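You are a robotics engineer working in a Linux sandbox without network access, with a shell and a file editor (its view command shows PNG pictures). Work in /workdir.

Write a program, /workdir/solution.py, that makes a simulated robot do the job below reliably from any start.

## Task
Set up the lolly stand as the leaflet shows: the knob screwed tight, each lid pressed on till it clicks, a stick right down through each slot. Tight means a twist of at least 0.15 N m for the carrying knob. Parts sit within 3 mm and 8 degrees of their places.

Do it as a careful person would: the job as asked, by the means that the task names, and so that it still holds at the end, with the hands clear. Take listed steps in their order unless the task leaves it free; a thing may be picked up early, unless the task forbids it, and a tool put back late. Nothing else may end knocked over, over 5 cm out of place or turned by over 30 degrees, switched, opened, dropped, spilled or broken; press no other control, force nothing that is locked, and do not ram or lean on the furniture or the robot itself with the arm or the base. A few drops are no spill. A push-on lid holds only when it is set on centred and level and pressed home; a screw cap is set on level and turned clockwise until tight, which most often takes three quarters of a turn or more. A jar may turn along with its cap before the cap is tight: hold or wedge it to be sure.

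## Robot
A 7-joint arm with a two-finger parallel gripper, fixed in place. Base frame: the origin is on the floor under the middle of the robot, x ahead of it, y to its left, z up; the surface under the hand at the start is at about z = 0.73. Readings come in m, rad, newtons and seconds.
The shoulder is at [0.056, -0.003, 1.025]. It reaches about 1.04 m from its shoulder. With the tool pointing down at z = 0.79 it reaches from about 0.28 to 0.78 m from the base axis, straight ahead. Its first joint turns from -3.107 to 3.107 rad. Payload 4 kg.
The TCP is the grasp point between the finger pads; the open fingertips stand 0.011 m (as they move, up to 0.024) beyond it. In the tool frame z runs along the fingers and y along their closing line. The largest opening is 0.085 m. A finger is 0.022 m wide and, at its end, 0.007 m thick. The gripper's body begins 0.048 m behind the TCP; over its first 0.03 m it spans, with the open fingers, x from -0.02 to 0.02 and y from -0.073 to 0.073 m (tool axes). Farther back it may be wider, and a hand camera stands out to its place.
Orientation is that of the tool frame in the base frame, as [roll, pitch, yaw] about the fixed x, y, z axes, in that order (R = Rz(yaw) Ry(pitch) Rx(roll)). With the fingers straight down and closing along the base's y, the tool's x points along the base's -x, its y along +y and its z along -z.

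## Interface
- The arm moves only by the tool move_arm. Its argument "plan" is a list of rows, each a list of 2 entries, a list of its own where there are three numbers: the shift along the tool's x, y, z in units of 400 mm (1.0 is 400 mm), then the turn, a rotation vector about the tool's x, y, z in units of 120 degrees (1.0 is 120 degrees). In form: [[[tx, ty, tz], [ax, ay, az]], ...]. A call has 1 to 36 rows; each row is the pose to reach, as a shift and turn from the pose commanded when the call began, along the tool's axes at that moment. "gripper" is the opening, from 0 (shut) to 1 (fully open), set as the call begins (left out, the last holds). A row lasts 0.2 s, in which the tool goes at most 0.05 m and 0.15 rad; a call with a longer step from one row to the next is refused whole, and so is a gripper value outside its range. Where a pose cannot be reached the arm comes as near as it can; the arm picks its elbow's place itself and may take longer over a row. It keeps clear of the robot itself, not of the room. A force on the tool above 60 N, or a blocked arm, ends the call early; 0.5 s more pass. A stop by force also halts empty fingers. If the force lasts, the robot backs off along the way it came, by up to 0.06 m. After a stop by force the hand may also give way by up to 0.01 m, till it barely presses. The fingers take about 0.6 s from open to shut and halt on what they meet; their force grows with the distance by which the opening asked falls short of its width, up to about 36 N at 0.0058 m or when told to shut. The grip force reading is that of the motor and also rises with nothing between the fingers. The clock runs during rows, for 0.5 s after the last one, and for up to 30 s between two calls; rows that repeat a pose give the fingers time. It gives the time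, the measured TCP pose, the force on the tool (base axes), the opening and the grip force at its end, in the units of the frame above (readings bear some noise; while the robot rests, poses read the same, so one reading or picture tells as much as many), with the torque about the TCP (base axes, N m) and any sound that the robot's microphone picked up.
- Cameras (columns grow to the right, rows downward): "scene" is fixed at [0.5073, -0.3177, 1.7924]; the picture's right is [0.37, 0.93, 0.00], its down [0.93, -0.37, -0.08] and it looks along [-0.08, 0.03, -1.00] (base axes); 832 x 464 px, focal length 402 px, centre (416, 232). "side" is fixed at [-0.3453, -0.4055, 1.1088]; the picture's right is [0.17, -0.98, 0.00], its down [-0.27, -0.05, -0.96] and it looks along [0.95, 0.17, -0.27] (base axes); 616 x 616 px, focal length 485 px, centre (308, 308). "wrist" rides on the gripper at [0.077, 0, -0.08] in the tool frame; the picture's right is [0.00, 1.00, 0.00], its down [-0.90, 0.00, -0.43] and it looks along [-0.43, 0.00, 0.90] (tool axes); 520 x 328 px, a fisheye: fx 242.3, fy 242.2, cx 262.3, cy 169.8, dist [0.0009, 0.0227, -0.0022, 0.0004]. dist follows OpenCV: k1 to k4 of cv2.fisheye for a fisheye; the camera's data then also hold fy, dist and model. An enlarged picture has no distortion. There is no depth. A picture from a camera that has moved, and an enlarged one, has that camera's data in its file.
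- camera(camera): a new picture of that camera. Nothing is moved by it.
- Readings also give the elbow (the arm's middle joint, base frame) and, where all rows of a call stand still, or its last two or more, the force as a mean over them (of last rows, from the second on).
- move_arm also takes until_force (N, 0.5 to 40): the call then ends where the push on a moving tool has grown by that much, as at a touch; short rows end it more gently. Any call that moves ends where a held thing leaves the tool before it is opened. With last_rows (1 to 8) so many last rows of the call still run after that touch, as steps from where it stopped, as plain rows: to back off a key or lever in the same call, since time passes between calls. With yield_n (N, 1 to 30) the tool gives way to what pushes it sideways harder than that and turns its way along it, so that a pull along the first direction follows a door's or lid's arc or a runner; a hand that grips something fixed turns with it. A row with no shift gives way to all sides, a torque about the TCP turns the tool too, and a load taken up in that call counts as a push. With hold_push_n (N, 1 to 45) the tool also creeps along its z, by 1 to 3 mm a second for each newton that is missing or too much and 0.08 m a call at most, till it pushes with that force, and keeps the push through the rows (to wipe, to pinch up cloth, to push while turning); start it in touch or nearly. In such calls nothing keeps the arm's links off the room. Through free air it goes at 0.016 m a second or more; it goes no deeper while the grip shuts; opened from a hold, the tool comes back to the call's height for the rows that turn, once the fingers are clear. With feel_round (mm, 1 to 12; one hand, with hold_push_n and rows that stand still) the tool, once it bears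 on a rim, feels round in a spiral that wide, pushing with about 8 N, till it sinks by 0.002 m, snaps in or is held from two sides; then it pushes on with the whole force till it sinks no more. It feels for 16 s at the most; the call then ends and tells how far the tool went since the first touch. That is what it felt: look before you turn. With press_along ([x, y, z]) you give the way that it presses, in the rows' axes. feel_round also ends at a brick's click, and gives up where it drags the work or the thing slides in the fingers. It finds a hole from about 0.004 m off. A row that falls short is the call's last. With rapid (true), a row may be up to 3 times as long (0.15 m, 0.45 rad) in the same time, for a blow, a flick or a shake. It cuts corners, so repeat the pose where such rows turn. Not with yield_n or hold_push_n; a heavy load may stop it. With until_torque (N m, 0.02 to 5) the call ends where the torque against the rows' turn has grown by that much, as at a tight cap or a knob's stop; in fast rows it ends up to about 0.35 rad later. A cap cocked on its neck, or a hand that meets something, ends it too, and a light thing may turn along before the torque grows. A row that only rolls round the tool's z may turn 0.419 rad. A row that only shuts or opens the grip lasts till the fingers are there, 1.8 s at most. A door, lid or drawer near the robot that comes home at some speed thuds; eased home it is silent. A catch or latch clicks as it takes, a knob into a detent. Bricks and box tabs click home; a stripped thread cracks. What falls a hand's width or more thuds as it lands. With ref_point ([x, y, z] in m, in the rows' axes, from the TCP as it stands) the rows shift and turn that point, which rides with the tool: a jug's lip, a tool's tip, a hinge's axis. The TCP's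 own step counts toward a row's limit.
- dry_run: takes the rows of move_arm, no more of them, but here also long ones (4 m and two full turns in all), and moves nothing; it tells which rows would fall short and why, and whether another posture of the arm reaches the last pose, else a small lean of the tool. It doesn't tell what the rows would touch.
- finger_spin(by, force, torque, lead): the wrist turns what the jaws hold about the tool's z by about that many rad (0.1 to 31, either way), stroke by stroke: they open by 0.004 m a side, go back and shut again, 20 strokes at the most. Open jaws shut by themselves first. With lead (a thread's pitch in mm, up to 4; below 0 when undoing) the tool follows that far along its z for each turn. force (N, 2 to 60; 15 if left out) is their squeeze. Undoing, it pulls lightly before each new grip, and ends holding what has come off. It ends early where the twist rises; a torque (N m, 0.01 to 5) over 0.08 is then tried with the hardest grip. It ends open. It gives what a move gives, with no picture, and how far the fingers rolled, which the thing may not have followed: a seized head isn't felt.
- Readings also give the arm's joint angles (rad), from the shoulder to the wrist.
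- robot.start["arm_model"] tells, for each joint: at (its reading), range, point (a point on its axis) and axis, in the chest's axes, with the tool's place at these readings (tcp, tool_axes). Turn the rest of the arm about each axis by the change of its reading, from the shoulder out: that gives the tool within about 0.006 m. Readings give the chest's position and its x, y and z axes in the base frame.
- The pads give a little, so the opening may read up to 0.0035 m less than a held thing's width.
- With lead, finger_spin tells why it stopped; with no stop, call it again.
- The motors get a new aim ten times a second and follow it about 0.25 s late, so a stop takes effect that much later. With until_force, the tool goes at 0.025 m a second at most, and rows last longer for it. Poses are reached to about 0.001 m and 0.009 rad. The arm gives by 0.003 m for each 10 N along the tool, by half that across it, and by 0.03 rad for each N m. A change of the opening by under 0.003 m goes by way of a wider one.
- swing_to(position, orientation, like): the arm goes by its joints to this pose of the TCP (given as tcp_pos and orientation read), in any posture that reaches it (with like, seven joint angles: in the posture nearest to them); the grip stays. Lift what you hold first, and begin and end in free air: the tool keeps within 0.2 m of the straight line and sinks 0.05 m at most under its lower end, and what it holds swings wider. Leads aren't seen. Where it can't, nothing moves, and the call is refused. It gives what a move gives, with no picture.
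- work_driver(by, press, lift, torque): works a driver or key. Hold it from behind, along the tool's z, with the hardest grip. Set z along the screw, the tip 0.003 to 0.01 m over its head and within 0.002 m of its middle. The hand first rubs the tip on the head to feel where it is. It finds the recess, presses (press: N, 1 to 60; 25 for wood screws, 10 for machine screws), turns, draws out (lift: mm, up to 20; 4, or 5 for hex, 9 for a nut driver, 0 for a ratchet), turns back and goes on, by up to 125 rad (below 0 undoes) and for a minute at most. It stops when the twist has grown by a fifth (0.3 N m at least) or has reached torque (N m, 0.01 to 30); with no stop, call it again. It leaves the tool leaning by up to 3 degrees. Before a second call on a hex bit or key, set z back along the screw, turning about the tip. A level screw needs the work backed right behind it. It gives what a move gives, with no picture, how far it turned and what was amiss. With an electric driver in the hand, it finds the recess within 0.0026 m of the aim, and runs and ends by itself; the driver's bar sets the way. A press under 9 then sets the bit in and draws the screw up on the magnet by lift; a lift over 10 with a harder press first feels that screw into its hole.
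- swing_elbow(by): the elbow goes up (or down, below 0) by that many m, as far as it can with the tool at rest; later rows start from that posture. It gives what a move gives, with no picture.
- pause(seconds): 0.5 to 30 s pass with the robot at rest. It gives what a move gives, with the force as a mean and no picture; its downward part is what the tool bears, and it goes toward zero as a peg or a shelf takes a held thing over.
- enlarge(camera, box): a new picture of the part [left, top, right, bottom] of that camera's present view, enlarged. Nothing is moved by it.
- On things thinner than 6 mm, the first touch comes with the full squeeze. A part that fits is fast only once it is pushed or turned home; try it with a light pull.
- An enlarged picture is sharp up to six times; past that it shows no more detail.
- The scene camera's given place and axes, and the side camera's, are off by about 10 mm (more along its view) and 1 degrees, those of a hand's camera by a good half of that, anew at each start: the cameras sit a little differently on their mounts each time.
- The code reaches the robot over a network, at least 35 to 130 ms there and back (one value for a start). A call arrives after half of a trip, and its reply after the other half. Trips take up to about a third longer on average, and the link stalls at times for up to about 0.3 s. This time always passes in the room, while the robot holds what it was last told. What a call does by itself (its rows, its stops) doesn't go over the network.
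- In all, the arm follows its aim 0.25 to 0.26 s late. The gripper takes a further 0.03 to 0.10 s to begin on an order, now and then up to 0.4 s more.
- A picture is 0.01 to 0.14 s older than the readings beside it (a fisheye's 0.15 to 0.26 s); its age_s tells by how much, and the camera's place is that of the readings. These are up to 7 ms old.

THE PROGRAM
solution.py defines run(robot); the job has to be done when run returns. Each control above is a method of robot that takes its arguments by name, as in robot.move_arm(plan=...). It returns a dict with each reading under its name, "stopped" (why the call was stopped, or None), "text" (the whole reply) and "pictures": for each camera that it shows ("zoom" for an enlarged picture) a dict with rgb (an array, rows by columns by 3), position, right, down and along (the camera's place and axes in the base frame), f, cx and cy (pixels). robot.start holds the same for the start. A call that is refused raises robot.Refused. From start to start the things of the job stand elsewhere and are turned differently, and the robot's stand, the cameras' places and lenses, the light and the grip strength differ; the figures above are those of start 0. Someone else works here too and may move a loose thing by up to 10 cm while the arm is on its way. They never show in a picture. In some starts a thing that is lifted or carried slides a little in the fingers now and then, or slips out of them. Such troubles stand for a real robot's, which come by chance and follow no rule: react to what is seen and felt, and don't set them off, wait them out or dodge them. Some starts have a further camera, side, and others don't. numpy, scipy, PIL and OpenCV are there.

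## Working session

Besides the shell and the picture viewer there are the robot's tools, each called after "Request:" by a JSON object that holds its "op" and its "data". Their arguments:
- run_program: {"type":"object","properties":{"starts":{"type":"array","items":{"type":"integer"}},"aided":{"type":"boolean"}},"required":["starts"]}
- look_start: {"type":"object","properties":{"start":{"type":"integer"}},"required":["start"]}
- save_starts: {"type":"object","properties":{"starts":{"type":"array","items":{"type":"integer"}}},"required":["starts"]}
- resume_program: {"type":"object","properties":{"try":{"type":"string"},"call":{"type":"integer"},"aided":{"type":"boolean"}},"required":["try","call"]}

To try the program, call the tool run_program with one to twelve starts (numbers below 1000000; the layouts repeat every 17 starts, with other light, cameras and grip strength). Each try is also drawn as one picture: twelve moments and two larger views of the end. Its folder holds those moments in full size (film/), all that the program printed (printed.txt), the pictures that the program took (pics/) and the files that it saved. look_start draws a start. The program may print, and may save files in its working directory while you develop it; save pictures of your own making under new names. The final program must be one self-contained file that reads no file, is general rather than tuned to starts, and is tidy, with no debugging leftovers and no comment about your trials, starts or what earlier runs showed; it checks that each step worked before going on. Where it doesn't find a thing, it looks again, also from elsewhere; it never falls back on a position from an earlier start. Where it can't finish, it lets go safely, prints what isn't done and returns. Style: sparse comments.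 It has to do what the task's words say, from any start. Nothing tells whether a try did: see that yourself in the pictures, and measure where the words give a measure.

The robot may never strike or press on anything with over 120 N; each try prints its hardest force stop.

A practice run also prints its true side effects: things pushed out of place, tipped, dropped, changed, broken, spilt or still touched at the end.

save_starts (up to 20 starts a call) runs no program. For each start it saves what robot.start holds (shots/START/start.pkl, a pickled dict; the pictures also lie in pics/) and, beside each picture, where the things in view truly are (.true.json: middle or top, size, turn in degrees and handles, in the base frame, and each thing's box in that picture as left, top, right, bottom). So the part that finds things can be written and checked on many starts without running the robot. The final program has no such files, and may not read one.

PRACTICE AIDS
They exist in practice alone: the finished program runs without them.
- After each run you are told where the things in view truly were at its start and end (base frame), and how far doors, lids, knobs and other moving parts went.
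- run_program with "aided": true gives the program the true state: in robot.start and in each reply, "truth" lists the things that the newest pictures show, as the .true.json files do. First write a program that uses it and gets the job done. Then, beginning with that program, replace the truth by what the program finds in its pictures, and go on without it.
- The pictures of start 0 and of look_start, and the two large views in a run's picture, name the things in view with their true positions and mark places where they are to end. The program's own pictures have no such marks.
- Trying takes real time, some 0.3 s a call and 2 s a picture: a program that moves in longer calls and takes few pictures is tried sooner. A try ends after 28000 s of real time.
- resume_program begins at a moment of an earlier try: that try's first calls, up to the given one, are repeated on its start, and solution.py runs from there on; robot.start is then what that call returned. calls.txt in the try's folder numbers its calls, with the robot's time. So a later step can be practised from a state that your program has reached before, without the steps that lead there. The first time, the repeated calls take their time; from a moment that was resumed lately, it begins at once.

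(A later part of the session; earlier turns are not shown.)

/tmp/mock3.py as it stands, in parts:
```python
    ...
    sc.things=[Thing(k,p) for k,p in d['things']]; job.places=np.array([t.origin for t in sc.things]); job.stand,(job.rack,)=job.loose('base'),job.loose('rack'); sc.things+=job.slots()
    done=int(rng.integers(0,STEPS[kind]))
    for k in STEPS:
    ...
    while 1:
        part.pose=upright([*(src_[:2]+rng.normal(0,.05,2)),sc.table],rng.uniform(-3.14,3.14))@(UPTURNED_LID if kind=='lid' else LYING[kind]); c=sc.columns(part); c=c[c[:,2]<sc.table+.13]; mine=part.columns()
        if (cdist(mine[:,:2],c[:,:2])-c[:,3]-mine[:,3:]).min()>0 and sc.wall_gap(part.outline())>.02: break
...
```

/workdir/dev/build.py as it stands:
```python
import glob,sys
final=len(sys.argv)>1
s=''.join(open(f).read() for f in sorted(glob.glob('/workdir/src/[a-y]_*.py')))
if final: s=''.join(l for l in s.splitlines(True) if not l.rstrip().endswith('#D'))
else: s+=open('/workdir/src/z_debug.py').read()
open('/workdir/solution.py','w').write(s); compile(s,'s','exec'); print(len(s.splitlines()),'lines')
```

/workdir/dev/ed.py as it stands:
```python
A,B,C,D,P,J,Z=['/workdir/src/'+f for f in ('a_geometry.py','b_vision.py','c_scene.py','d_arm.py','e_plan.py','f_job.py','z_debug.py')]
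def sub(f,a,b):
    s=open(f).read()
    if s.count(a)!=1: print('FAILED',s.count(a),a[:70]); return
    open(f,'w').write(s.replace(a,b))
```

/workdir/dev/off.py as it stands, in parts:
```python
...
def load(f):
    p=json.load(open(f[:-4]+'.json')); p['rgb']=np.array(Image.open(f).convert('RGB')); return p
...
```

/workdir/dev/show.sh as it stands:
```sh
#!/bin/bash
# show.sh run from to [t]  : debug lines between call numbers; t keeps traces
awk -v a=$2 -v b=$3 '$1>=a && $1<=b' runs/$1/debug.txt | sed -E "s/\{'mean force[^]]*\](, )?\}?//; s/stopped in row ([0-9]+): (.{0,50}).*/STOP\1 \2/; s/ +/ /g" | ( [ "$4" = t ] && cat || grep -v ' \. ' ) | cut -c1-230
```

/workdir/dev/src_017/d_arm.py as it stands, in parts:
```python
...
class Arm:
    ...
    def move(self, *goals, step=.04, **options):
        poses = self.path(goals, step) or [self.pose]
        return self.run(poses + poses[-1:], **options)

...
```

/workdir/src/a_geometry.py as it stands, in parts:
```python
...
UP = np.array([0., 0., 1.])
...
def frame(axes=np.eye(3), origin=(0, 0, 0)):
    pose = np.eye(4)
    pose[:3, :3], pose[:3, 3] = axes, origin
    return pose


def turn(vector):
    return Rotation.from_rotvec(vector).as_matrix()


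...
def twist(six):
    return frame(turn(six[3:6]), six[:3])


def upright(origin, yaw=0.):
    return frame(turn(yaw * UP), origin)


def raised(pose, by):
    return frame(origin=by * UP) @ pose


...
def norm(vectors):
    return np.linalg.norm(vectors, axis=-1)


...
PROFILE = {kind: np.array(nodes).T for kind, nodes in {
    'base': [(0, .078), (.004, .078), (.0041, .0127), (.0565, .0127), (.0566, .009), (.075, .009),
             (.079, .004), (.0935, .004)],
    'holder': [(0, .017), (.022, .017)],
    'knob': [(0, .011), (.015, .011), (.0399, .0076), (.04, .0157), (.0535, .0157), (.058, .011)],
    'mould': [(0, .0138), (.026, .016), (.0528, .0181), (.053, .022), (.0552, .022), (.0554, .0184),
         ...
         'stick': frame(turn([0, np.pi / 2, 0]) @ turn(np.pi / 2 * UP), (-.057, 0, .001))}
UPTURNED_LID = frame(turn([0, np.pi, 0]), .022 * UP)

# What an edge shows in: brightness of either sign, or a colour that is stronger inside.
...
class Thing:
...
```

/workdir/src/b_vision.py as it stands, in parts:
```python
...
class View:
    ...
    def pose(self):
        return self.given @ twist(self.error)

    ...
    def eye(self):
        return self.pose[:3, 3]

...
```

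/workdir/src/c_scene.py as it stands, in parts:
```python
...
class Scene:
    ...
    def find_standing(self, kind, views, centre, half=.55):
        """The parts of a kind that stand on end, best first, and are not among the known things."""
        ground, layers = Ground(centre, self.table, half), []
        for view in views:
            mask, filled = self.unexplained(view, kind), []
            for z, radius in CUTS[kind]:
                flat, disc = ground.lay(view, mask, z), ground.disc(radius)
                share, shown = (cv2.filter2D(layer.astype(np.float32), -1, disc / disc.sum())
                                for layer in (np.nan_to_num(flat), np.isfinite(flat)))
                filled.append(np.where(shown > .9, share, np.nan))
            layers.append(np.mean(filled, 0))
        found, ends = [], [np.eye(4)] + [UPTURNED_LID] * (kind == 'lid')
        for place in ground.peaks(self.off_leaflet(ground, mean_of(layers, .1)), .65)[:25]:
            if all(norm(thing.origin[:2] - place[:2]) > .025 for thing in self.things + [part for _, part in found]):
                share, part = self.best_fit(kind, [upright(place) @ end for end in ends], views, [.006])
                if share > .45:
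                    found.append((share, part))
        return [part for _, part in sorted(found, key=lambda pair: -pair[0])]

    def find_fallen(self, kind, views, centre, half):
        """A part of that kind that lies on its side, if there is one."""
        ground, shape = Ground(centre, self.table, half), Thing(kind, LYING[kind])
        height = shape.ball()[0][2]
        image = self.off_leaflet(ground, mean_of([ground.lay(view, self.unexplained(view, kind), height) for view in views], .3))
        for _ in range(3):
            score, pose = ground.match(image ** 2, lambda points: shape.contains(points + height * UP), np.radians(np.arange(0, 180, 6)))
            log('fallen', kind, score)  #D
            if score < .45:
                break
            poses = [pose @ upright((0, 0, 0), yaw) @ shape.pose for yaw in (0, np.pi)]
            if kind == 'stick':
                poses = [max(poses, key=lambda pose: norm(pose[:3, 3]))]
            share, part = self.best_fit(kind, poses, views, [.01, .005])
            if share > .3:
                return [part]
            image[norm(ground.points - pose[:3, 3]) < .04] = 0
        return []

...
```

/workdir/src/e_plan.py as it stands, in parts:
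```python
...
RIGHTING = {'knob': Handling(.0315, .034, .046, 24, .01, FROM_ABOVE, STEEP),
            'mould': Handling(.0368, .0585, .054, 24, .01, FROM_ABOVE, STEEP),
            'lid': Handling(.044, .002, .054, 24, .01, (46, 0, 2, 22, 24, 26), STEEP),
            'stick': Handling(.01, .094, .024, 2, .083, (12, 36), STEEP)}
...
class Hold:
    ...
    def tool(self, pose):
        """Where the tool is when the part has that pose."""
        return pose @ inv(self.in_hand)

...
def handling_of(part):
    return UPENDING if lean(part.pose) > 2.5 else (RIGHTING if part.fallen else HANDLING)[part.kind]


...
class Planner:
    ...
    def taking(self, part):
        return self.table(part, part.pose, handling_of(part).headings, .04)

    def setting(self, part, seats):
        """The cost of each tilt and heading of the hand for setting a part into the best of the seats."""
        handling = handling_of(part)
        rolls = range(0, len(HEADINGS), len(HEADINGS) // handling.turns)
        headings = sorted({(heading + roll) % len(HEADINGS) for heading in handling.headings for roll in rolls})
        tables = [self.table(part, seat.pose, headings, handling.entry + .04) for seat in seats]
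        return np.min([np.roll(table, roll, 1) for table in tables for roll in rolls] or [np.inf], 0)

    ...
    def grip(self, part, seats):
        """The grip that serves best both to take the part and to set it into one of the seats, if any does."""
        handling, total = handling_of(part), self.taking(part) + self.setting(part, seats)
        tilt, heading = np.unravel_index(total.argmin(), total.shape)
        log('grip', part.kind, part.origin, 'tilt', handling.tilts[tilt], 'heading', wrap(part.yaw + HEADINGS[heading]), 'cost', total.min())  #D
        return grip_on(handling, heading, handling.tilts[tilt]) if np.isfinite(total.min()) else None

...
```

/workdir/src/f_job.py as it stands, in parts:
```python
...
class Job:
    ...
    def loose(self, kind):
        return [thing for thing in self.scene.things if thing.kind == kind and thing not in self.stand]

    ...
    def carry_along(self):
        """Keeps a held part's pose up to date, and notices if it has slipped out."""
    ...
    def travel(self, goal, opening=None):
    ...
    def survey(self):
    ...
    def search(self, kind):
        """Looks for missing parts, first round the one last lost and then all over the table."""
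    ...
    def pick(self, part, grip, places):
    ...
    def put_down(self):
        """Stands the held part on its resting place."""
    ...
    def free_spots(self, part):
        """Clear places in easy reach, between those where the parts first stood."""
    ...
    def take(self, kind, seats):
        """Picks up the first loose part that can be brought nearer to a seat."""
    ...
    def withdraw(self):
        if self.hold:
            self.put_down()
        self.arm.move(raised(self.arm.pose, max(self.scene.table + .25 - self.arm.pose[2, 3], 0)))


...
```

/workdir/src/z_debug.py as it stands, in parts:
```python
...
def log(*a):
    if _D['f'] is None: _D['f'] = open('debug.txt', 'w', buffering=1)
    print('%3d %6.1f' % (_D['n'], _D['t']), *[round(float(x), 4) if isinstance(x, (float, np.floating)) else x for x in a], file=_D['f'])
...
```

```bash
cd /workdir && for f in dev/mock2.py /tmp/mock3.py; do sed -i "s/^    done=int/    if len(job.loose('lid'))<6: sc.things.append(Thing('lid',upright(job.free_spots(None)[0])))\n    done=int/" $f; done; python /tmp/mock3.py 1 stick 2 > /tmp/ms.txt; grep -c OK /tmp/ms.txt; grep -v OK /tmp/ms.txt | sed -E 's# -?[0-9.]*/[0-9inf.]*##g' | cut -c1-200
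```

```text
10
stick 0 d 0.62 top -21 gap 0.002 6s  take inf flipped 1.0 onward [1. 1. 1. 1. 6. 1. 1. 1. 1. 6.] seat d 0.66
stick 0 d 0.74 top 150 gap 0.003 11s  take inf flipped inf onward [inf inf inf inf inf inf inf inf inf inf] seat d 0.69
stick 1 d 0.62 top 85 gap 0.017 2s  take inf flipped 1.1 onward [ 1.  1. inf inf inf  1.  1. inf inf inf] seat d 0.56
stick 3 d 0.60 top -65 gap 0.013 7s  take inf flipped 1.6 onward [inf inf inf inf inf inf inf inf inf inf] seat d 0.67
stick 3 d 0.74 top -40 gap 0.025 3s  take inf flipped 8.3 onward [1. 1. 1. 2. 3. 1. 1. 1. 2. 3.] seat d 0.68
stick 5 d 0.56 top 31 gap 0.013 6s  take inf flipped 1.0 onward [ 1. inf inf inf inf  1. inf inf inf inf] seat d 0.62
stick 6 d 0.65 top -49 gap 0.005 9s  take inf flipped inf onward [inf inf inf inf inf inf inf inf inf inf] seat d 0.71
stick 7 d 0.59 top -54 gap 0.012 3s  take inf flipped 1.5 onward [inf inf inf inf inf inf inf inf inf inf] seat d 0.70
stick 7 d 0.59 top 41 gap 0.002 1s  take inf flipped 1.4 onward [1. 1. 1. 2. 3. 1. 1. 1. 2. 3.] seat d 0.60
stick 10 d 0.63 top 85 gap 0.002 5s  take inf flipped 1.5 onward [ 1.  1.  1.  2. inf  1.  1.  1.  2. inf] seat d 0.63
stick 10 d 0.85 top 99 gap 0.079 3s  take inf flipped inf onward [inf inf inf inf inf inf inf inf inf inf] seat d 0.65
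stick 11 d 0.68 top 107 gap 0.010 7s  take inf flipped 1.3 onward [1. 1. 1. 1. 2. 1. 1. 1. 1. 2.] seat d 0.58
stick 12 d 0.72 top -93 gap 0.026 7s  take inf flipped inf onward [inf inf inf inf inf inf inf inf inf inf] seat d 0.72
stick 12 d 0.68 top 146 gap 0.024 6s  take inf flipped 6.7 onward [inf inf inf inf inf inf inf inf inf inf] seat d 0.72
```

```bash
cd /workdir && python - <<'E'
exec(open('dev/ed.py').read())
sub(A,"UPTURNED_LID = frame(turn([0, np.pi, 0]), .022 * UP)\n","UPTURNED = {kind: frame(turn([0, np.pi, 0]), PROFILE[kind][0, -1] * UP) for kind in ('lid', 'stick')}\n")
sub(C,"[np.eye(4)] + [UPTURNED_LID] * (kind == 'lid')","[np.eye(4), UPTURNED[kind]] if kind in UPTURNED else [np.eye(4)]")
sub(C,"""            poses = [pose @ upright((0, 0, 0), yaw) @ shape.pose for yaw in (0, np.pi)]
            if kind == 'stick':
                poses = [max(poses, key=lambda pose: norm(pose[:3, 3]))]
""","""            poses = [pose @ upright((0, 0, 0), yaw) @ shape.pose for yaw in (0, np.pi)]
""")
sub(P,"""        handling, total = handling_of(part), self.taking(part) + self.setting(part, seats)
""","""        handling, setting = handling_of(part), self.setting(part, seats)
        total = self.taking(part) + setting
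        if handling is RIGHTING['stick']:
            # Either end of a lying stick may serve as its top.
            pose, part.pose = part.pose, part.pose @ UPTURNED['stick']
            other = self.taking(part) + setting
            total, part.pose = (other, part.pose) if other.min() < total.min() else (total, pose)
""")
for f in ('dev/mock2.py','/tmp/mock3.py'):
    s=open(f).read().replace("UPTURNED_LID","UPTURNED['lid']"); open(f,'w').write(s)
E
python /tmp/mock3.py 1 stick 2 > /tmp/ms.txt; grep -c OK /tmp/ms.txt; grep -v OK /tmp/ms.txt | sed -E 's# -?[0-9.]*/[0-9inf.]*##g' | cut -c1-200
cat >> src/z_debug.py <<'E'
def drill(robot):
    job = Job(robot); job.survey(); arm = job.arm; rng = np.random.default_rng(); flips = 0
    for k in range(26):
        try:
            if job.lost: job.search('lid')
            if job.hold: job.put_down()
            elif any(p.fallen for p in job.loose('lid')): flips += 1; job.take('lid', [])
            elif flips > 3: break
            else:
                part = min(job.loose('lid'), key=lambda p: norm(p.origin - job.centre)); job.pick(part, job.planner.grip(part, [Thing('lid', part.pose)]), [Thing('lid', part.pose)])
                spot = job.free_spots(part)[0]; job.hold.rest = upright(spot, part.yaw)
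                job.travel(raised(job.hold.tool(job.hold.rest), .09)); log('TEST DROP')
                arm.move(frame(origin=.0 * UP) @ arm.pose @ twist(np.r_[0, 0, 0, 0, rng.uniform(.3, .6), 0])); arm.grip(.06); arm.grip(0); job.carry_along()
        except Setback as s:
            log('SETBACK', s)
            with suppress(Setback): job.carry_along()
            with suppress(Setback): arm.move(raised(arm.pose, .04))
    job.withdraw()
DRILL = True
if DRILL: _run = drill
E
sed -i "s/^DROPS = .*/DROPS = {}/" src/z_debug.py; python dev/build.py
```

```text
20
stick 0 d 0.74 top 150 gap 0.003 9s  take inf flipped inf onward [inf inf inf inf inf inf inf inf inf inf] seat d 0.69
stick 6 d 0.65 top -49 gap 0.005 9s  take inf flipped inf onward [inf inf inf inf inf inf inf inf inf inf] seat d 0.71
stick 10 d 0.85 top 99 gap 0.079 4s  take inf flipped inf onward [inf inf inf inf inf inf inf inf inf inf] seat d 0.65
stick 12 d 0.72 top -93 gap 0.026 8s  take inf flipped inf onward [inf inf inf inf inf inf inf inf inf inf] seat d 0.72
1669 lines
```

Request:
{"op": "run_program", "data": {"starts": [35,42]}}

```text
start 35: the program ran to its end; ended at 332 s after 133 calls; force stops 0; side effects: none; picture: runs/018_start35/film.png
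truly, at the start (base frame, m): lolly stand base middle [0.615, 0.023, 0.777], turned -90.0 degrees; ring holder middle [0.725, 0.25, 0.741], turned -60.0 degrees; lolly mould middle [0.451, -0.222, 0.767], turned -119.0 degrees; lolly stick middle [0.727, -0.104, 0.795], turned -5.0 degrees; lolly mould middle [0.736, -0.025, 0.767], turned 9.0 degrees; lolly stick middle [0.724, -0.136, 0.795], turned -5.0 degrees; lolly mould middle [0.689, -0.349, 0.767], turned -178.0 degrees; lolly stick middle [0.721, -0.17, 0.795], turned -5.0 degrees; lolly mould middle [0.502, -0.145, 0.767], turned -165.0 degrees; lolly stick middle [0.718, -0.2, 0.795], turned -5.0 degrees; lolly mould middle [0.587, -0.196, 0.767], turned 72.0 degrees; lolly stick middle [0.715, -0.234, 0.795], turned -5.0 degrees; lolly mould middle [0.803, -0.305, 0.767], turned -67.0 degrees; lolly stick middle [0.712, -0.264, 0.795], turned -5.0 degrees; carrying knob middle [0.381, -0.053, 0.759], turned -146.0 degrees; mould lid middle [0.474, 0.273, 0.741], turned 92.0 degrees
truly, at the end (base frame, m): lolly stand base middle [0.615, 0.023, 0.777], turned -90.0 degrees; ring holder middle [0.725, 0.25, 0.741], turned -60.0 degrees; lolly mould middle [0.451, -0.222, 0.767], turned -119.0 degrees; lolly stick middle [0.727, -0.104, 0.795], turned -5.0 degrees; lolly mould middle [0.736, -0.025, 0.767], turned 9.0 degrees; lolly stick middle [0.724, -0.136, 0.795], turned -5.0 degrees; lolly mould middle [0.689, -0.349, 0.767], turned -178.0 degrees; lolly stick middle [0.721, -0.17, 0.795], turned -5.0 degrees; lolly mould middle [0.502, -0.145, 0.767], turned -165.0 degrees; lolly stick middle [0.718, -0.2, 0.795], turned -5.0 degrees; lolly mould middle [0.587, -0.196, 0.767], turned 72.0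 degrees; lolly stick middle [0.715, -0.234, 0.795], turned -5.0 degrees; lolly mould middle [0.803, -0.305, 0.767], turned -67.0 degrees; lolly stick middle [0.712, -0.264, 0.795], turned -5.0 degrees; carrying knob middle [0.381, -0.053, 0.759], turned -146.0 degrees; mould lid middle [0.474, 0.273, 0.741], turned 92.0 degrees

start 42: the program ran to its end; ended at 601 s after 329 calls; force stops 0; side effects: none; picture: runs/018_start42/film.png
truly, at the start (base frame, m): lolly stand base middle [0.558, 0.154, 0.777], turned 161.0 degrees; ring holder middle [0.732, 0.396, 0.741], turned -57.0 degrees; lolly mould middle [0.347, 0.093, 0.767], turned 65.0 degrees; lolly stick middle [0.698, -0.014, 0.795], turned 7.0 degrees; lolly mould middle [0.407, 0.236, 0.767], turned -1.0 degrees; lolly stick middle [0.701, -0.046, 0.795], turned 7.0 degrees; lolly mould middle [0.614, -0.09, 0.767], turned -2.0 degrees; lolly stick middle [0.706, -0.08, 0.795], turned 7.0 degrees; lolly mould middle [0.699, 0.157, 0.767], turned 20.0 degrees; lolly stick middle [0.709, -0.109, 0.795], turned 7.0 degrees; lolly mould middle [0.435, -0.068, 0.767], turned 34.0 degrees; lolly stick middle [0.713, -0.143, 0.795], turned 7.0 degrees; lolly mould middle [0.523, -0.107, 0.767], turned -80.0 degrees; lolly stick middle [0.717, -0.173, 0.795], turned 7.0 degrees; carrying knob middle [0.349, 0.269, 0.759], turned 78.0 degrees; mould lid middle [0.336, 0.357, 0.741], turned 87.0 degrees
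truly, at the end (base frame, m): lolly stand base middle [0.558, 0.154, 0.777], turned 161.0 degrees; ring holder middle [0.732, 0.396, 0.741], turned -57.0 degrees; lolly mould middle [0.347, 0.093, 0.767], turned 65.0 degrees; lolly stick middle [0.698, -0.014, 0.795], turned 7.0 degrees; lolly mould middle [0.407, 0.236, 0.767], turned -1.0 degrees; lolly stick middle [0.701, -0.046, 0.795], turned 7.0 degrees; lolly mould middle [0.614, -0.09, 0.767], turned -2.0 degrees; lolly stick middle [0.706, -0.08, 0.795], turned 7.0 degrees; lolly mould middle [0.699, 0.157, 0.767], turned 20.0 degrees; lolly stick middle [0.709, -0.109, 0.795], turned 7.0 degrees; lolly mould middle [0.435, -0.068, 0.767], turned 34.0 degrees; lolly stick middle [0.713, -0.143, 0.795], turned 7.0 degrees; lolly mould middle [0.513, -0.09, 0.749], turned -15.0 degrees; lolly stick middle [0.717, -0.173, 0.795], turned 7.0 degrees; carrying knob middle [0.349, 0.269, 0.759], turned 78.0 degrees; mould lid middle [0.336, 0.357, 0.741], turned 87.0 degrees
```

```bash
cd /workdir; for r in 018_start35 018_start42; do echo == $r; dev/show.sh $r 22 400 | grep -vE "vs truth|seat costs|cost inf" | sed -E 's/ shift.*//' | cut -c1-110 | awk 'NR<=75'; done
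```

```text
== 018_start35
 22 62.3 located lid share 0.95
 22 62.3 grip lid [0.4558 0.0219 0.7309] tilt 0 heading -0.7445 cost 0.2106
 24 66.8 located lid share 0.92
 27 70.0 located lid share 0.93
 28 71.9 gripped 0.0423
 30 75.0 TEST DROP
 34 80.0 DROPPED [0.4284 0.0557 0.7309] []
 34 80.0 SETBACK the lid is not where it was
 42 91.1 lid [0.4443 0.0423 0.7419] [0.8 0.56]
 42 91.1 grip lid [0.4443 0.0423 0.7309] tilt 0 heading 0.1309 cost 0.1521
 45 97.0 located lid share 0.99
 45 97.0 grip lid [0.4443 0.0422 0.7309] tilt 0 heading -0.6075 cost 0.2104
 47 101.3 located lid share 0.92
 50 104.5 located lid share 0.98
 51 106.3 gripped 0.0437
 53 109.2 TEST DROP
 57 114.5 DROPPED [0.4284 0.0557 0.7309] []
 57 114.5 SETBACK the lid is not where it was
 65 125.6 lid [ 0.5117 -0.0072 0.7419] [0.35 0.81]
 65 125.6 grip lid [ 0.5117 -0.0072 0.7529] tilt -2.25 heading -2.618 cost 2.7757
 68 141.2 located lid share 0.94
 71 144.2 located lid share 0.96
 72 145.9 gripped 0.0438
 76 155.0 in hand lid [0.87 0.86 0.54 0.15]
 79 161.7 grip lid [0.4376 0.0496 0.7529] tilt 0.97 heading 2.5502 cost 2.8002
 82 174.2 located lid share 0.02
 82 174.2 SETBACK the lid is not where it was
 90 187.7 lid [0.4553 0.0782 0.7419] [0.23 0.23]
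 90 187.7 fallen lid 0.9458
 90 187.7 lid [0.4475 0.0835 0.7529] [0.78 0.71]
 90 187.7 grip lid [0.4565 0.0771 0.7529] tilt -0.67 heading -0.6213 cost 2.5214
 91 197.6 SETBACK the arm fell short
 92 198.9 grip lid [0.4565 0.0771 0.7529] tilt -0.67 heading -0.6213 cost 2.5214
 93 204.3 SETBACK the arm fell short
 94 205.7 grip lid [0.4565 0.0771 0.7529] tilt -0.67 heading -0.6213 cost 2.5214
 95 210.8 SETBACK the arm fell short
 96 212.0 grip lid [0.4565 0.0771 0.7529] tilt -0.67 heading -0.6213 cost 2.5214
 97 217.5 SETBACK the arm fell short
 98 218.9 grip lid [0.4565 0.0771 0.7529] tilt -0.67 heading -0.6213 cost 2.5214
 99 224.0 SETBACK the arm fell short
100 225.4 grip lid [0.4565 0.0771 0.7529] tilt -0.67 heading -0.6213 cost 2.5214
101 231.1 SETBACK the arm fell short
102 232.3 grip lid [0.4565 0.0771 0.7529] tilt -0.67 heading -0.6213 cost 2.5214
103 237.6 SETBACK the arm fell short
104 238.8 grip lid [0.4565 0.0771 0.7529] tilt -0.67 heading -0.6213 cost 2.5214
105 245.0 SETBACK the arm fell short
106 246.4 grip lid [0.4565 0.0771 0.7529] tilt -0.67 heading -0.6213 cost 2.5214
107 252.2 SETBACK the arm fell short
108 253.4 grip lid [0.4565 0.0771 0.7529] tilt -0.67 heading -0.6213 cost 2.5214
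109 259.1 SETBACK the arm fell short
110 260.4 grip lid [0.4565 0.0771 0.7529] tilt -0.67 heading -0.6213 cost 2.5214
111 266.1 SETBACK the arm fell short
112 267.3 grip lid [0.4565 0.0771 0.7529] tilt -0.67 heading -0.6213 cost 2.5214
113 272.4 SETBACK the arm fell short
114 273.8 grip lid [0.4565 0.0771 0.7529] tilt -0.67 heading -0.6213 cost 2.5214
115 278.7 SETBACK the arm fell short
116 280.0 grip lid [0.4565 0.0771 0.7529] tilt -0.67 heading -0.6213 cost 2.5214
117 285.1 SETBACK the arm fell short
118 286.3 grip lid [0.4565 0.0771 0.7529] tilt -0.67 heading -0.6213 cost 2.5214
119 292.1 SETBACK the arm fell short
120 293.4 grip lid [0.4565 0.0771 0.7529] tilt -0.67 heading -0.6213 cost 2.5214
121 298.1 SETBACK the arm fell short
122 299.6 grip lid [0.4565 0.0771 0.7529] tilt -0.67 heading -0.6213 cost 2.5214
123 304.9 SETBACK the arm fell short
124 306.3 grip lid [0.4565 0.0771 0.7529] tilt -0.67 heading -0.6213 cost 2.5214
125 311.9 SETBACK the arm fell short
126 313.3 grip lid [0.4565 0.0771 0.7529] tilt -0.67 heading -0.6213 cost 2.5214
127 318.2 SETBACK the arm fell short
128 319.6 grip lid [0.4565 0.0771 0.7529] tilt -0.67 heading -0.6213 cost 2.5214
129 324.3 SETBACK the arm fell short
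130 325.5 grip lid [0.4565 0.0771 0.7529] tilt -0.67 heading -0.6213 cost 2.5214
131 330.2 SETBACK the arm fell short
133 332.4 cpu 115.786
== 018_start42
 23 56.1 located lid share 0.94
 26 59.2 located lid share 0.98
 27 61.1 gripped 0.0436
 29 65.9 TEST DROP
 33 70.9 DROPPED [ 0.5267 -0.001 0.7312] []
 33 70.9 SETBACK the lid is not where it was
 41 81.9 lid [0.5486 0.0545 0.7422] [0.86 0.64]
 41 81.9 grip lid [0.5486 0.0545 0.7312] tilt 0 heading -1.5708 cost 0.5708
 44 90.2 located lid share 0.98
 44 90.2 grip lid [0.5482 0.0542 0.7312] tilt -0.3 heading -0.8932 cost 3.0495
 46 94.7 located lid share 0.92
 49 98.0 located lid share 0.93
 50 99.7 gripped 0.0424
 52 102.6 TEST DROP
 56 107.9 DROPPED [ 0.5267 -0.001 0.7312] []
 56 107.9 SETBACK the lid is not where it was
 64 118.7 lid [ 0.574 -0.0536 0.7422] [0.71 0.58]
 64 118.7 grip lid [ 0.574 -0.0536 0.7312] tilt 0.25 heading -1.309 cost 1.2528
 66 124.2 located lid share 0.90
 66 124.2 grip lid [ 0.5736 -0.0535 0.7312] tilt 0.12 heading -0.0389 cost 1.9954
 68 129.9 located lid share 0.94
 71 132.9 located lid share 0.93
 72 134.6 gripped 0.0437
 74 137.5 TEST DROP
 78 142.8 DROPPED [ 0.5267 -0.001 0.7312] []
 78 142.8 SETBACK the lid is not where it was
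 86 152.5 lid [ 0.5375 -0.0047 0.7422] [0.79 0.63]
 86 152.5 grip lid [ 0.5375 -0.0047 0.7312] tilt 0 heading 0.5236 cost 0.1796
 88 156.7 located lid share 0.96
 88 156.7 grip lid [ 0.5374 -0.0046 0.7312] tilt 0 heading 0.6601 cost 0.2036
 90 159.6 located lid share 0.98
 93 162.7 located lid share 0.95
 94 164.4 gripped 0.0421
 96 167.1 TEST DROP
100 172.2 DROPPED [ 0.5267 -0.001 0.7312] []
100 172.2 SETBACK the lid is not where it was
108 182.3 lid [0.5721 0.0355 0.7422] [0.79 0.65]
108 182.3 grip lid [0.5721 0.0355 0.7312] tilt 0 heading -0.9163 cost 0.2714
110 187.4 located lid share 0.95
110 187.4 grip lid [0.5718 0.0348 0.7312] tilt 0 heading -0.7573 cost 0.4011
112 190.7 located lid share 0.98
115 193.7 located lid share 0.95
116 195.4 gripped 0.0437
118 198.4 TEST DROP
122 203.2 DROPPED [ 0.5267 -0.001 0.7312] []
122 203.2 SETBACK the lid is not where it was
130 213.6 lid [ 0.5763 -0.0557 0.7422] [0.68 0.57]
130 213.6 grip lid [ 0.5763 -0.0557 0.7312] tilt 0.38 heading -1.309 cost 1.4492
133 221.3 located lid share 0.92
133 221.3 grip lid [ 0.5757 -0.0557 0.7312] tilt 0.25 heading 0.0686 cost 6.2834
135 227.1 located lid share 0.93
138 230.2 located lid share 0.92
139 232.0 gripped 0.0434
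141 234.9 TEST DROP
145 240.4 DROPPED [ 0.5267 -0.001 0.7312] []
145 240.4 SETBACK the lid is not where it was
153 250.4 lid [0.6222 0.0173 0.7422] [0.73 0.48]
153 250.4 grip lid [0.6222 0.0173 0.7312] tilt 0 heading 0.0 cost 0.2199
155 255.0 located lid share 0.96
155 255.0 grip lid [0.6219 0.0171 0.7312] tilt 0 heading 0.3599 cost 0.255
157 258.5 located lid share 0.94
160 261.6 located lid share 0.98
161 263.4 gripped 0.0441
163 266.5 TEST DROP
167 271.9 DROPPED [ 0.5267 -0.001 0.7312] []
167 271.9 SETBACK the lid is not where it was
175 281.4 lid [0.6717 0.072 0.7422] [0.75 0.44]
175 281.4 grip lid [0.6717 0.072 0.7312] tilt 0 heading 1.0472 cost 0.2573
178 287.9 located lid share 0.94
178 287.9 grip lid [0.671 0.0721 0.7312] tilt 0 heading 0.2881 cost 0.5161
180 292.6 located lid share 0.96
183 295.6 located lid share 0.96
184 297.6 gripped 0.0424
186 301.2 TEST DROP
190 306.1 DROPPED [ 0.5267 -0.001 0.7312] []
```

```bash
cd /workdir && dev/show.sh 018_start35 72 96 t | cut -c1-200; dev/show.sh 018_start42 190 400 | grep -vE "vs truth|seat costs|cost inf|located lid share 0.9|gripped|DROPPED|TEST" | sed -E 's/ shift.*//' | cut -c1-110; python - <<'E'
import pickle
m=pickle.load(open('shots/0/start.pkl','rb'))['arm_model']; print(m['range'])
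E
```

```text
 72 145.9 . 4 {'gripper': 0.0} [ 0.5034 -0.0013 0.7557] d [0.3 0.1 0.2] F [-0.1, 1.0, -0.6] M 0.03 w 0.0438 j [ 3. -1.2 2.4 2.5 2.3 1.6 -3. ] 
 72 145.9 gripped 0.0438
 72 145.9 seat costs [1.0306 0.9278 0.9766 0.98 1.0488 0.9751 0.9884 inf inf inf inf inf inf]
 73 148.0 . 5 {} [ 0.5048 -0.0013 0.852 ] d [ 1.7 0.1 -0.6] F [0.0, 0.0, -0.1] M -0.02 w 0.0438 j [ 2.8 -1. 2.1 2.5 2. 1.6 -2.7] 
 74 152.0 . 17 {} [0.4406 0.048 0.8124] d [ 0.9 -0.1 -0.2] F [0.5, 0.0, 0.6] M 0.01 w 0.0438 j [ 2.4 -1.4 1.8 1.5 0.7 1.6 -1.3] 
 75 155.0 . elbow [-0.0163 -0.2344 -0.1831] [0.4407 0.0485 0.8132] d [1. 0.4 0.6] F [-0.6, 0.3, 0.2] M -0.01 w 0.0438 j [ 2.8 -0.9 2.9 1.5 -0.1 1.3 -0.5] {'out of reach, approached as far as the arm c
 76 155.0 in hand lid [0.87 0.86 0.54 0.15] shift [ 0.2 0.3 -0.3] turn [ 0.9 1.3 -0. ]
 77 158.7 . 16 {'until_force': 3} [0.4406 0.0468 0.7625] d [ 0.9 -1.3 7.9] F [0.5, 0.4, 0.0] M -0.01 w 0.0438 j [ 2.6 -1.1 2.5 1.5 0.2 1.3 -0.7] STOP15 the force on the tool changed by as much as was 
 78 160.3 . 4 {'gripper': 0.6352941176470588} [0.4404 0.0477 0.7621] d [-0.2 0.9 -0.4] F [-0.2, 0.0, -0.5] M 0.02 w 0.0549 j [ 2.6 -1.1 2.5 1.5 0.2 1.3 -0.7] 
 79 161.7 . 4 {} [0.4402 0.0478 0.8021] d [-0.4 1. -0.4] F [0.1, 1.0, 0.2] M -0.02 w 0.0549 j [ 2.6 -1. 2.5 1.5 0.2 1.3 -0.7] 
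 79 161.7 grip lid [0.4376 0.0496 0.7529] tilt 0.97 heading 2.5502 cost 2.8002
 80 173.1 . 33 {'gripper': 0.6352941176470588} [0.4171 0.0629 0.7942] d [-1.3 0.4 0.5] F [-0.3, -0.5, 0.0] M 0.03 w 0.0549 j [ 3. -1. 2.1 2.5 1.8 1.4 0.3] 
 81 174.2 . elbow [ 0.1482 -0.1767 -0.1052] [0.4179 0.0623 0.7943] d [-0.5 -0.2 0.6] F [0.3, -1.0, 0.5] M -0.01 w 0.0549 j [ 3.1 -0.9 2.2 2.5 1.8 1.3 0.2] {'out of reach, approached as far as the arm 
 82 174.2 located lid share 0.02 shift [-3.7 -4.8 0. ] turn [0. 0. 0.7]
 82 174.2 SETBACK the lid is not where it was
 83 175.8 . 4 {} [0.4183 0.0628 0.8339] d [ 0.1 0.6 -0.2] F [-0.4, 0.2, -0.5] M 0.0 w 0.0549 j [ 3. -0.8 2.1 2.5 1.6 1.2 0.4] 
 84 181.3 . 24 {} [0.3342 0.088 0.912 ] d [ 0.2 1.3 -0.7] F [0.4, -0.9, -0.7] M 0.0 w 0.0549 j [ 1.6 -0.1 1.3 2.4 0.3 0.5 -0.3] 
 85 182.9 . 4 {'gripper': 1.0} [0.3342 0.088 0.912 ] d [ 0.2 1.3 -0.7] F [0.8, -0.2, 0.5] M 0.01 w 0.0854 j [ 1.6 -0.1 1.3 2.4 0.3 0.5 -0.3] 
 87 185.0 . 7 {} [ 0.3467 -0.0196 0.9133] d [-0.1 -0. 0.6] F [0.0, 0.1, -0.4] M -0.03 w 0.0854 j [ 1.3 -0.2 1.3 2.5 0.4 0.5 -0.4] 
 89 187.7 . 8 {} [0.4271 0.0972 0.9082] d [-0.2 -1.2 0.3] F [-0.2, 0.0, -0.6] M 0.0 w 0.0854 j [ 2.4 -0.3 2.1 2.3 0.7 0.4 -0.6] 
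 90 187.7 lid [0.4553 0.0782 0.7419] [0.23 0.23]
 90 187.7 fallen lid 0.9458
 90 187.7 lid [0.4475 0.0835 0.7529] [0.78 0.71]
 90 187.7 grip lid [0.4565 0.0771 0.7529] tilt -0.67 heading -0.6213 cost 2.5214
 91 197.6 . 14 {'gripper': 0.6352941176470588} [0.4371 0.0917 0.9084] d [ 1.3 -0.1 117.3] F [0.3, 0.0, -0.8] M -0.02 w 0.0545 j [ 3.1 -1. 1.7 2.4 1.6 1.9 -2.8] {'out of reach, approached as far as the
 91 197.6 SETBACK the arm fell short
 92 198.9 . 4 {} [0.4368 0.0918 0.9487] d [-0.3 0.1 0.3] F [-0.4, -0.6, 0.3] M -0.01 w 0.0545 j [ 3. -0.8 1.7 2.4 1.5 1.7 -2.6] 
 92 198.9 grip lid [0.4565 0.0771 0.7529] tilt -0.67 heading -0.6213 cost 2.5214
 93 204.3 . 8 {'gripper': 0.6352941176470588} [0.4369 0.0897 0.9465] d [ 1.1 -2.1 155.4] F [0.5, -0.2, 0.1] M 0.01 w 0.0545 j [ 3.1 -1. 1.6 2.4 1.5 2. -2.8] {'out of reach, approached as far as the ar
 93 204.3 SETBACK the arm fell short
 94 205.7 . 4 {} [0.4369 0.0894 0.9876] d [ 0. -0.3 1.1] F [-0.4, -0.2, 0.0] M 0.0 w 0.0545 j [ 3. -0.8 1.6 2.3 1.4 1.9 -2.6] 
 94 205.7 grip lid [0.4565 0.0771 0.7529] tilt -0.67 heading -0.6213 cost 2.5214
 95 210.8 . 9 {'gripper': 0.6352941176470588} [0.4369 0.091 0.9671] d [ 1.1 -0.8 176. ] F [0.4, -0.6, 0.4] M 0.02 w 0.0545 j [ 3.1 -0.8 1.6 2.3 1.4 1.9 -2.7] {'out of reach, approached as far as the a
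 95 210.8 SETBACK the arm fell short
 96 212.0 . 3 {} [0.4366 0.0908 1.0071] d [-0.3 -0.2 0. ] F [0.3, 0.3, 0.4] M 0.03 w 0.0545 j [ 3. -0.7 1.6 2.2 1.3 1.8 -2.6] 
 96 212.0 grip lid [0.4565 0.0771 0.7529] tilt -0.67 heading -0.6213 cost 2.5214
190 306.1 SETBACK the lid is not where it was
198 315.7 lid [0.5583 0.0079 0.7422] [0.75 0.63]
198 315.7 grip lid [0.5583 0.0079 0.7312] tilt 0 heading -0.0 cost 0.1511
200 319.5 grip lid [0.5582 0.0078 0.7312] tilt 0 heading -0.6275 cost 0.2123
212 336.4 SETBACK the lid is not where it was
220 346.6 lid [ 0.5752 -0.0395 0.7422] [0.67 0.56]
220 346.6 grip lid [ 0.5752 -0.0395 0.7312] tilt 0 heading -1.4399 cost 0.3859
222 352.8 grip lid [ 0.5748 -0.0396 0.7312] tilt 0 heading -1.6394 cost 1.047
234 369.4 SETBACK the lid is not where it was
242 381.2 lid [ 0.5163 -0.0649 0.7422] [0.72 0.61]
242 381.2 grip lid [ 0.5163 -0.0649 0.7312] tilt -0.45 heading 1.309 cost 1.962
244 386.6 SETBACK the lid cannot be taken as it lies
245 388.8 grip lid [ 0.5161 -0.0642 0.7312] tilt -0.3 heading 1.211 cost 2.1039
257 404.2 SETBACK the lid is not where it was
265 415.1 lid [0.5464 0.0368 0.7422] [0.79 0.62]
265 415.1 grip lid [0.5464 0.0368 0.7312] tilt 0 heading 1.0472 cost 0.2555
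267 420.5 grip lid [0.546 0.0368 0.7312] tilt 0 heading -0.8954 cost 0.507
279 439.4 SETBACK the lid is not where it was
287 450.0 lid [ 0.5333 -0.0104 0.7422] [0.29 0.83]
287 450.0 grip lid [ 0.5333 -0.0104 0.7532] tilt -2.25 heading -2.3562 cost 2.3702
290 465.8 located lid share 0.88
298 478.1 in hand lid [0.91 0.9 0.6 0.16]
298 478.1 SLID
301 484.7 grip lid [0.4449 0.075 0.7532] tilt 0.97 heading 2.8729 cost 3.4938
302 494.1 SETBACK the arm fell short
304 501.7 grip lid [0.4449 0.075 0.7532] tilt 0.97 heading 2.8729 cost 3.4938
306 517.1 SETBACK the arm fell short
308 524.1 grip lid [0.4449 0.075 0.7532] tilt 0.97 heading 2.8729 cost 3.4938
310 535.0 SETBACK the arm fell short
312 547.8 grip lid [0.4449 0.075 0.7532] tilt 0.97 heading 2.8729 cost 3.4938
314 567.6 SETBACK the arm fell short
315 569.1 grip lid [0.4449 0.075 0.7532] tilt 0.97 heading 2.8729 cost 3.4938
325 591.9 in hand lid [0.94 0.91 0.94 0.94]
329 600.5 cpu 91.6672
[[-3.05433, 3.05433], [-2.19911, 2.19911], [-3.05433, 3.05433], [0.03491, 2.53073], [-3.05433, 3.05433], [-2.04204, 2.04204], [-3.05433, 3.05433]]
```

```bash
cd /workdir && cat > dev/post.py <<'E'
import re,sys,glob,numpy as np
for d in sorted(sum([glob.glob('/workdir/runs/'+p+'*') for p in sys.argv[1:]],[])):
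    J=[];n=[]
    for l in open(d+'/debug.txt'):
        m=re.search(r' j \[([^\]]*)\]',l)
        if m: J.append([float(x) for x in m.group(1).split()]); n.append(int(l.split()[0]))
    J=np.array(J); n=np.array(n); k=n>20; J=J[k]; n=n[k]
    print(d[-11:],'max|j|',abs(J).max(0),'min j2',J[:,1].min(),'n(|j3|>1)',(abs(J[:,2])>1).sum(),'n(|j3|>1.6)',(abs(J[:,2])>1.6).sum(),'elbow',open(d+'/debug.txt').read().count('. elbow'),'short',open(d+'/debug.txt').read().count('fell short'))
E
python dev/post.py 015 016 017 018; dev/show.sh 018_start42 298 329 t | grep -E " \. " | cut -c1-190;  python - <<'E'
from PIL import Image
import glob
fs=sorted(glob.glob('/workdir/runs/018_start42/film/*.png')); print([f.split('/')[-1] for f in fs])
E
```

```text
015_start46 max|j| [3.  1.3 3.1 2.  1.7 1.7 3. ] min j2 -1.3 n(|j3|>1) 308 n(|j3|>1.6) 308 elbow 20 short 0
015_start47 max|j| [1.4 1.3 0.9 1.9 0.8 1.7 2.9] min j2 0.5 n(|j3|>1) 0 n(|j3|>1.6) 0 elbow 5 short 0
015_start48 max|j| [1.  1.2 0.8 2.3 1.  1.6 3. ] min j2 0.1 n(|j3|>1) 0 n(|j3|>1.6) 0 elbow 2 short 0
015_start49 max|j| [0.8 1.2 0.8 2.5 0.6 1.7 3. ] min j2 -0.0 n(|j3|>1) 0 n(|j3|>1.6) 0 elbow 2 short 0
015_start50 max|j| [1.  1.2 0.8 2.  0.8 1.7 3. ] min j2 0.3 n(|j3|>1) 0 n(|j3|>1.6) 0 elbow 1 short 0
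015_start51 max|j| [1.1 1.3 0.7 2.1 0.6 1.6 2.8] min j2 0.3 n(|j3|>1) 0 n(|j3|>1.6) 0 elbow 2 short 0
015_start52 max|j| [0.7 1.2 0.9 2.4 0.7 1.7 2.9] min j2 0.2 n(|j3|>1) 0 n(|j3|>1.6) 0 elbow 1 short 0
015_start53 max|j| [0.8 1.2 0.8 2.4 0.8 1.6 3. ] min j2 -0.1 n(|j3|>1) 0 n(|j3|>1.6) 0 elbow 3 short 0
015_start54 max|j| [0.9 1.2 0.7 2.2 0.7 1.6 3. ] min j2 0.3 n(|j3|>1) 0 n(|j3|>1.6) 0 elbow 3 short 0
015_start55 max|j| [0.9 1.2 0.8 2.3 1.  1.7 3. ] min j2 0.3 n(|j3|>1) 0 n(|j3|>1.6) 0 elbow 1 short 0
015_start56 max|j| [1.1 1.2 0.9 2.2 0.9 1.7 2.9] min j2 0.2 n(|j3|>1) 0 n(|j3|>1.6) 0 elbow 9 short 0
299 481.8 . 16 {'until_force': 3} [0.4473 0.073 0.7634] d [ 0.3 -0.8 7.4] F [0.1, -0.2, 0.4] M 0.0 w 0.0434 j [-0.5 1.2 -0.9 1.5 -2.7 -1.3 2.2] STOP15 the force on the tool changed by as muc
300 483.3 . 4 {'gripper': 0.6352941176470588} [0.4473 0.073 0.7634] d [0. 0. 0.] F [-0.3, -0.2, -0.1] M -0.01 w 0.0542 j [-0.5 1.2 -0.9 1.5 -2.7 -1.3 2.2] 
301 484.7 . 4 {} [0.4478 0.0736 0.8027] d [ 0.5 0.6 -0.7] F [0.8, 0.4, 0.8] M 0.01 w 0.0542 j [-0.5 1.1 -0.9 1.5 -2.8 -1.4 2.2] 
302 494.1 . 33 {'gripper': 0.6352941176470588} [0.4337 0.0835 0.85 ] d [ 7.2 -5.6 56.3] F [-0.8, 0.3, 0.0] M 0.03 w 0.0542 j [-0.1 1.3 -1.4 1.5 -2. -2. 3.1] {'out of reach, approached as far
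303 500.9 . 36 {} [0.4361 0.0843 0.8753] d [ 2.4 0.8 -4.1] F [0.2, 0.8, 0.1] M -0.01 w 0.0542 j [-0.6 0.4 -0.7 2.5 -3.1 0.3 0.7] {'out of reach, approached as far as the arm can': 'row 30 (r
304 501.7 . 15 {} [0.4371 0.0836 0.8765] d [ 3.4 0.1 -13.5] F [-0.2, 0.2, 1.0] M 0.0 w 0.0542 j [-0.6 0.4 -0.7 2.5 -3.1 0.3 0.6] {'out of reach, approached as far as the arm can': 'row 1 (ro
305 516.4 . 36 {'gripper': 0.6352941176470588} [0.4276 0.0876 0.8749] d [ 0.3 -1.1 -1.6] F [0.4, -0.4, 0.0] M -0.04 w 0.0542 j [-0.1 1.3 -1.4 1.5 -2.1 -2. 3.1] {'out of reach, approached as 
306 517.1 . 9 {'gripper': 0.6352941176470588} [0.4265 0.0882 0.875 ] d [ 0. -0.9 81.3] F [-0.6, 0.1, -0.1] M -0.02 w 0.0542 j [-0.1 1.3 -1.4 1.5 -2.1 -2. 3.1] {'out of reach, approached as f
307 523.3 . 36 {} [0.4275 0.0881 0.8974] d [ 1. -0.1 -7. ] F [0.9, 0.2, 0.1] M -0.03 w 0.0542 j [-0.7 0.3 -0.9 2.5 -3. 0.2 0.7] {'out of reach, approached as far as the arm can': 'row 28 (ro
308 524.1 . 15 {} [0.4294 0.0879 0.8994] d [ 2.9 -0.3 -15.6] F [-0.1, 0.4, -0.3] M -0.02 w 0.0542 j [-0.6 0.3 -0.8 2.5 -3.1 0.2 0.6] {'out of reach, approached as far as the arm can': 'row 1
309 534.3 . 36 {'gripper': 0.6352941176470588} [0.426 0.0894 0.8989] d [-0.7 0.4 -0.5] F [0.2, -0.3, -0.6] M 0.03 w 0.0542 j [-0.2 1.2 -1.4 1.4 -2.2 -2. 3.1] {'out of reach, approached as fa
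310 535.0 . 9 {'gripper': 0.6352941176470588} [0.4249 0.0893 0.8991] d [ -1.6 0.2 105.4] F [0.0, -0.3, 0.4] M -0.02 w 0.0542 j [-0.2 1.2 -1.4 1.4 -2.2 -2. 3.1] {'out of reach, approached as 
311 543.8 . 36 {} [0.4277 0.0897 0.9239] d [ 2.8 0.4 -4.6] F [-0.5, 0.1, -0.1] M -0.01 w 0.0542 j [ 0.9 0.1 0.7 2.5 -3.1 0.1 0.2] {'out of reach, approached as far as the arm can': 'row 30 (
312 547.8 . 15 {} [0.428 0.0895 0.934 ] d [ 3.1 0.2 -5.1] F [-0.1, -0.4, 0.6] M -0.01 w 0.0542 j [ 1.3 0.7 0.9 1.8 -3.1 -1.1 -1.5] 
313 559.5 . 36 {'gripper': 0.6352941176470588} [0.4283 0.0898 0.9351] d [ 3.4 0.5 -4. ] F [-0.7, 0.1, 0.2] M 0.0 w 0.0542 j [ 0.5 0.8 0.6 1.3 -0.4 1.8 0.6] 
314 567.6 . 33 {'gripper': 0.6352941176470588} [0.429 0.0911 0.8946] d [ 2.5 2. 100.9] F [-0.3, 0.7, 0.1] M 0.0 w 0.0542 j [ 0.1 0.3 -0.5 2.5 2. 0.5 1.2] {'out of reach, approached as far as
315 569.1 . 4 {} [0.428 0.0905 0.9352] d [-1. -0.6 0.6] F [-1.0, -0.4, 0.2] M -0.02 w 0.0542 j [ 0.1 0.1 -0.4 2.5 1.5 0.3 1.7] 
316 577.3 . 14 {'gripper': 0.6352941176470588} [0.4248 0.0894 0.7946] d [-1.7 0.3 0.9] F [0.0, 0.2, -0.5] M -0.01 w 0.0542 j [ 0.5 0.7 -0.3 2.2 1.3 0.9 0.7] 
318 579.4 . 5 {'until_force': 5} [0.4261 0.0898 0.7636] d [ 0.5 -0.3 -0.1] F [-0.2, 0.4, 0.4] M -0.01 w 0.0542 j [ 0.6 0.8 -0.3 2.2 1.4 0.9 0.6] 
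319 580.1 . 1 {} [0.4263 0.0898 0.7638] d [ 0.7 -0.3 0.1] F [-0.4, 0.0, -0.2] M 0.05 w 0.0542 j [ 0.6 0.8 -0.3 2.2 1.4 0.9 0.6] 
321 581.8 . 4 {'gripper': 0.0} [0.4263 0.0898 0.7638] d [ 0.3 0. -0.2] F [-0.3, -0.5, -0.4] M -0.04 w 0.0437 j [ 0.6 0.8 -0.3 2.2 1.4 0.9 0.6] 
322 583.8 . 5 {} [0.4266 0.09 0.8529] d [ 0.6 0.2 -0.3] F [0.0, -0.7, 0.1] M 0.0 w 0.0437 j [ 0.5 0.6 -0.4 2.2 1.2 0.9 0.9] 
323 590.2 . 29 {} [0.6005 0.0254 0.8033] d [ 0.7 0.4 -0.2] F [0.5, 0.9, 0.0] M -0.03 w 0.0437 j [-0.3 1. -0.6 2.4 -0.3 -1.2 0.5] 
324 591.9 . elbow [ 0.009 -0.157 -0.0417] [0.6006 0.0251 0.8033] d [ 0.8 0.1 -0.2] F [-0.1, -0.8, -0.2] M 0.02 w 0.0437 j [-0. 0.9 -0.1 2.4 -0.2 -1.1 0.1] {'out of reach, approached as far a
326 595.6 . 16 {'until_force': 3} [0.6004 0.0253 0.7547] d [0.6 0.3 9.2] F [-0.1, -0.1, 0.8] M 0.0 w 0.0437 j [-0. 1.1 -0.1 2.3 -0.1 -1.2 0.1] STOP15 the force on the tool changed by as much
327 597.2 . 4 {'gripper': 0.6352941176470588} [0.5994 0.0246 0.7544] d [-1. -0.7 -0.3] F [-0.5, 0.4, 0.4] M -0.02 w 0.0545 j [-0. 1.1 -0.1 2.3 -0.1 -1.2 0.1] 
328 598.5 . 4 {} [0.5996 0.0248 0.7946] d [-0.8 -0.5 -0.1] F [1.1, -0.1, 0.6] M -0.01 w 0.0545 j [-0. 0.9 -0.1 2.4 -0.2 -1.1 0.1] 
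329 600.5 . 7 {} [0.5991 0.0252 0.981 ] d [-1.3 -0.1 -0.2] F [-0.1, 0.8, -0.3] M 0.02 w 0.0545 j [ 0. 0.3 -0.1 2.3 -0.3 -0.4 0.2] 
['00_0s.png', '01_53s.png', '02_71s.png', '03_108s.png', '04_139s.png', '05_182s.png', '06_219s.png', '07_288s.png', '08_336s.png', '09_439s.png', '10_523s.png', '11_601s.png']Traceback (most recent call last):
  File "/workdir/dev/post.py", line 8, in <module>
    print(d[-11:],'max|j|',abs(J).max(0),'min j2',J[:,1].min(),'n(|j3|>1)',(abs(J[:,2])>1).sum(),'n(|j3|>1.6)',(abs(J[:,2])>1.6).sum(),'elbow',open(d+'/debug.txt').read().count('. elbow'),'short',open(d+'/debug.txt').read().count('fell short'))
                           ~~~~~~~~~~^^^
    return umr_maximum(a, axis, None, out, keepdims, initial, where)
ValueError: zero-size array to reduction operation maximum which has no identity
```

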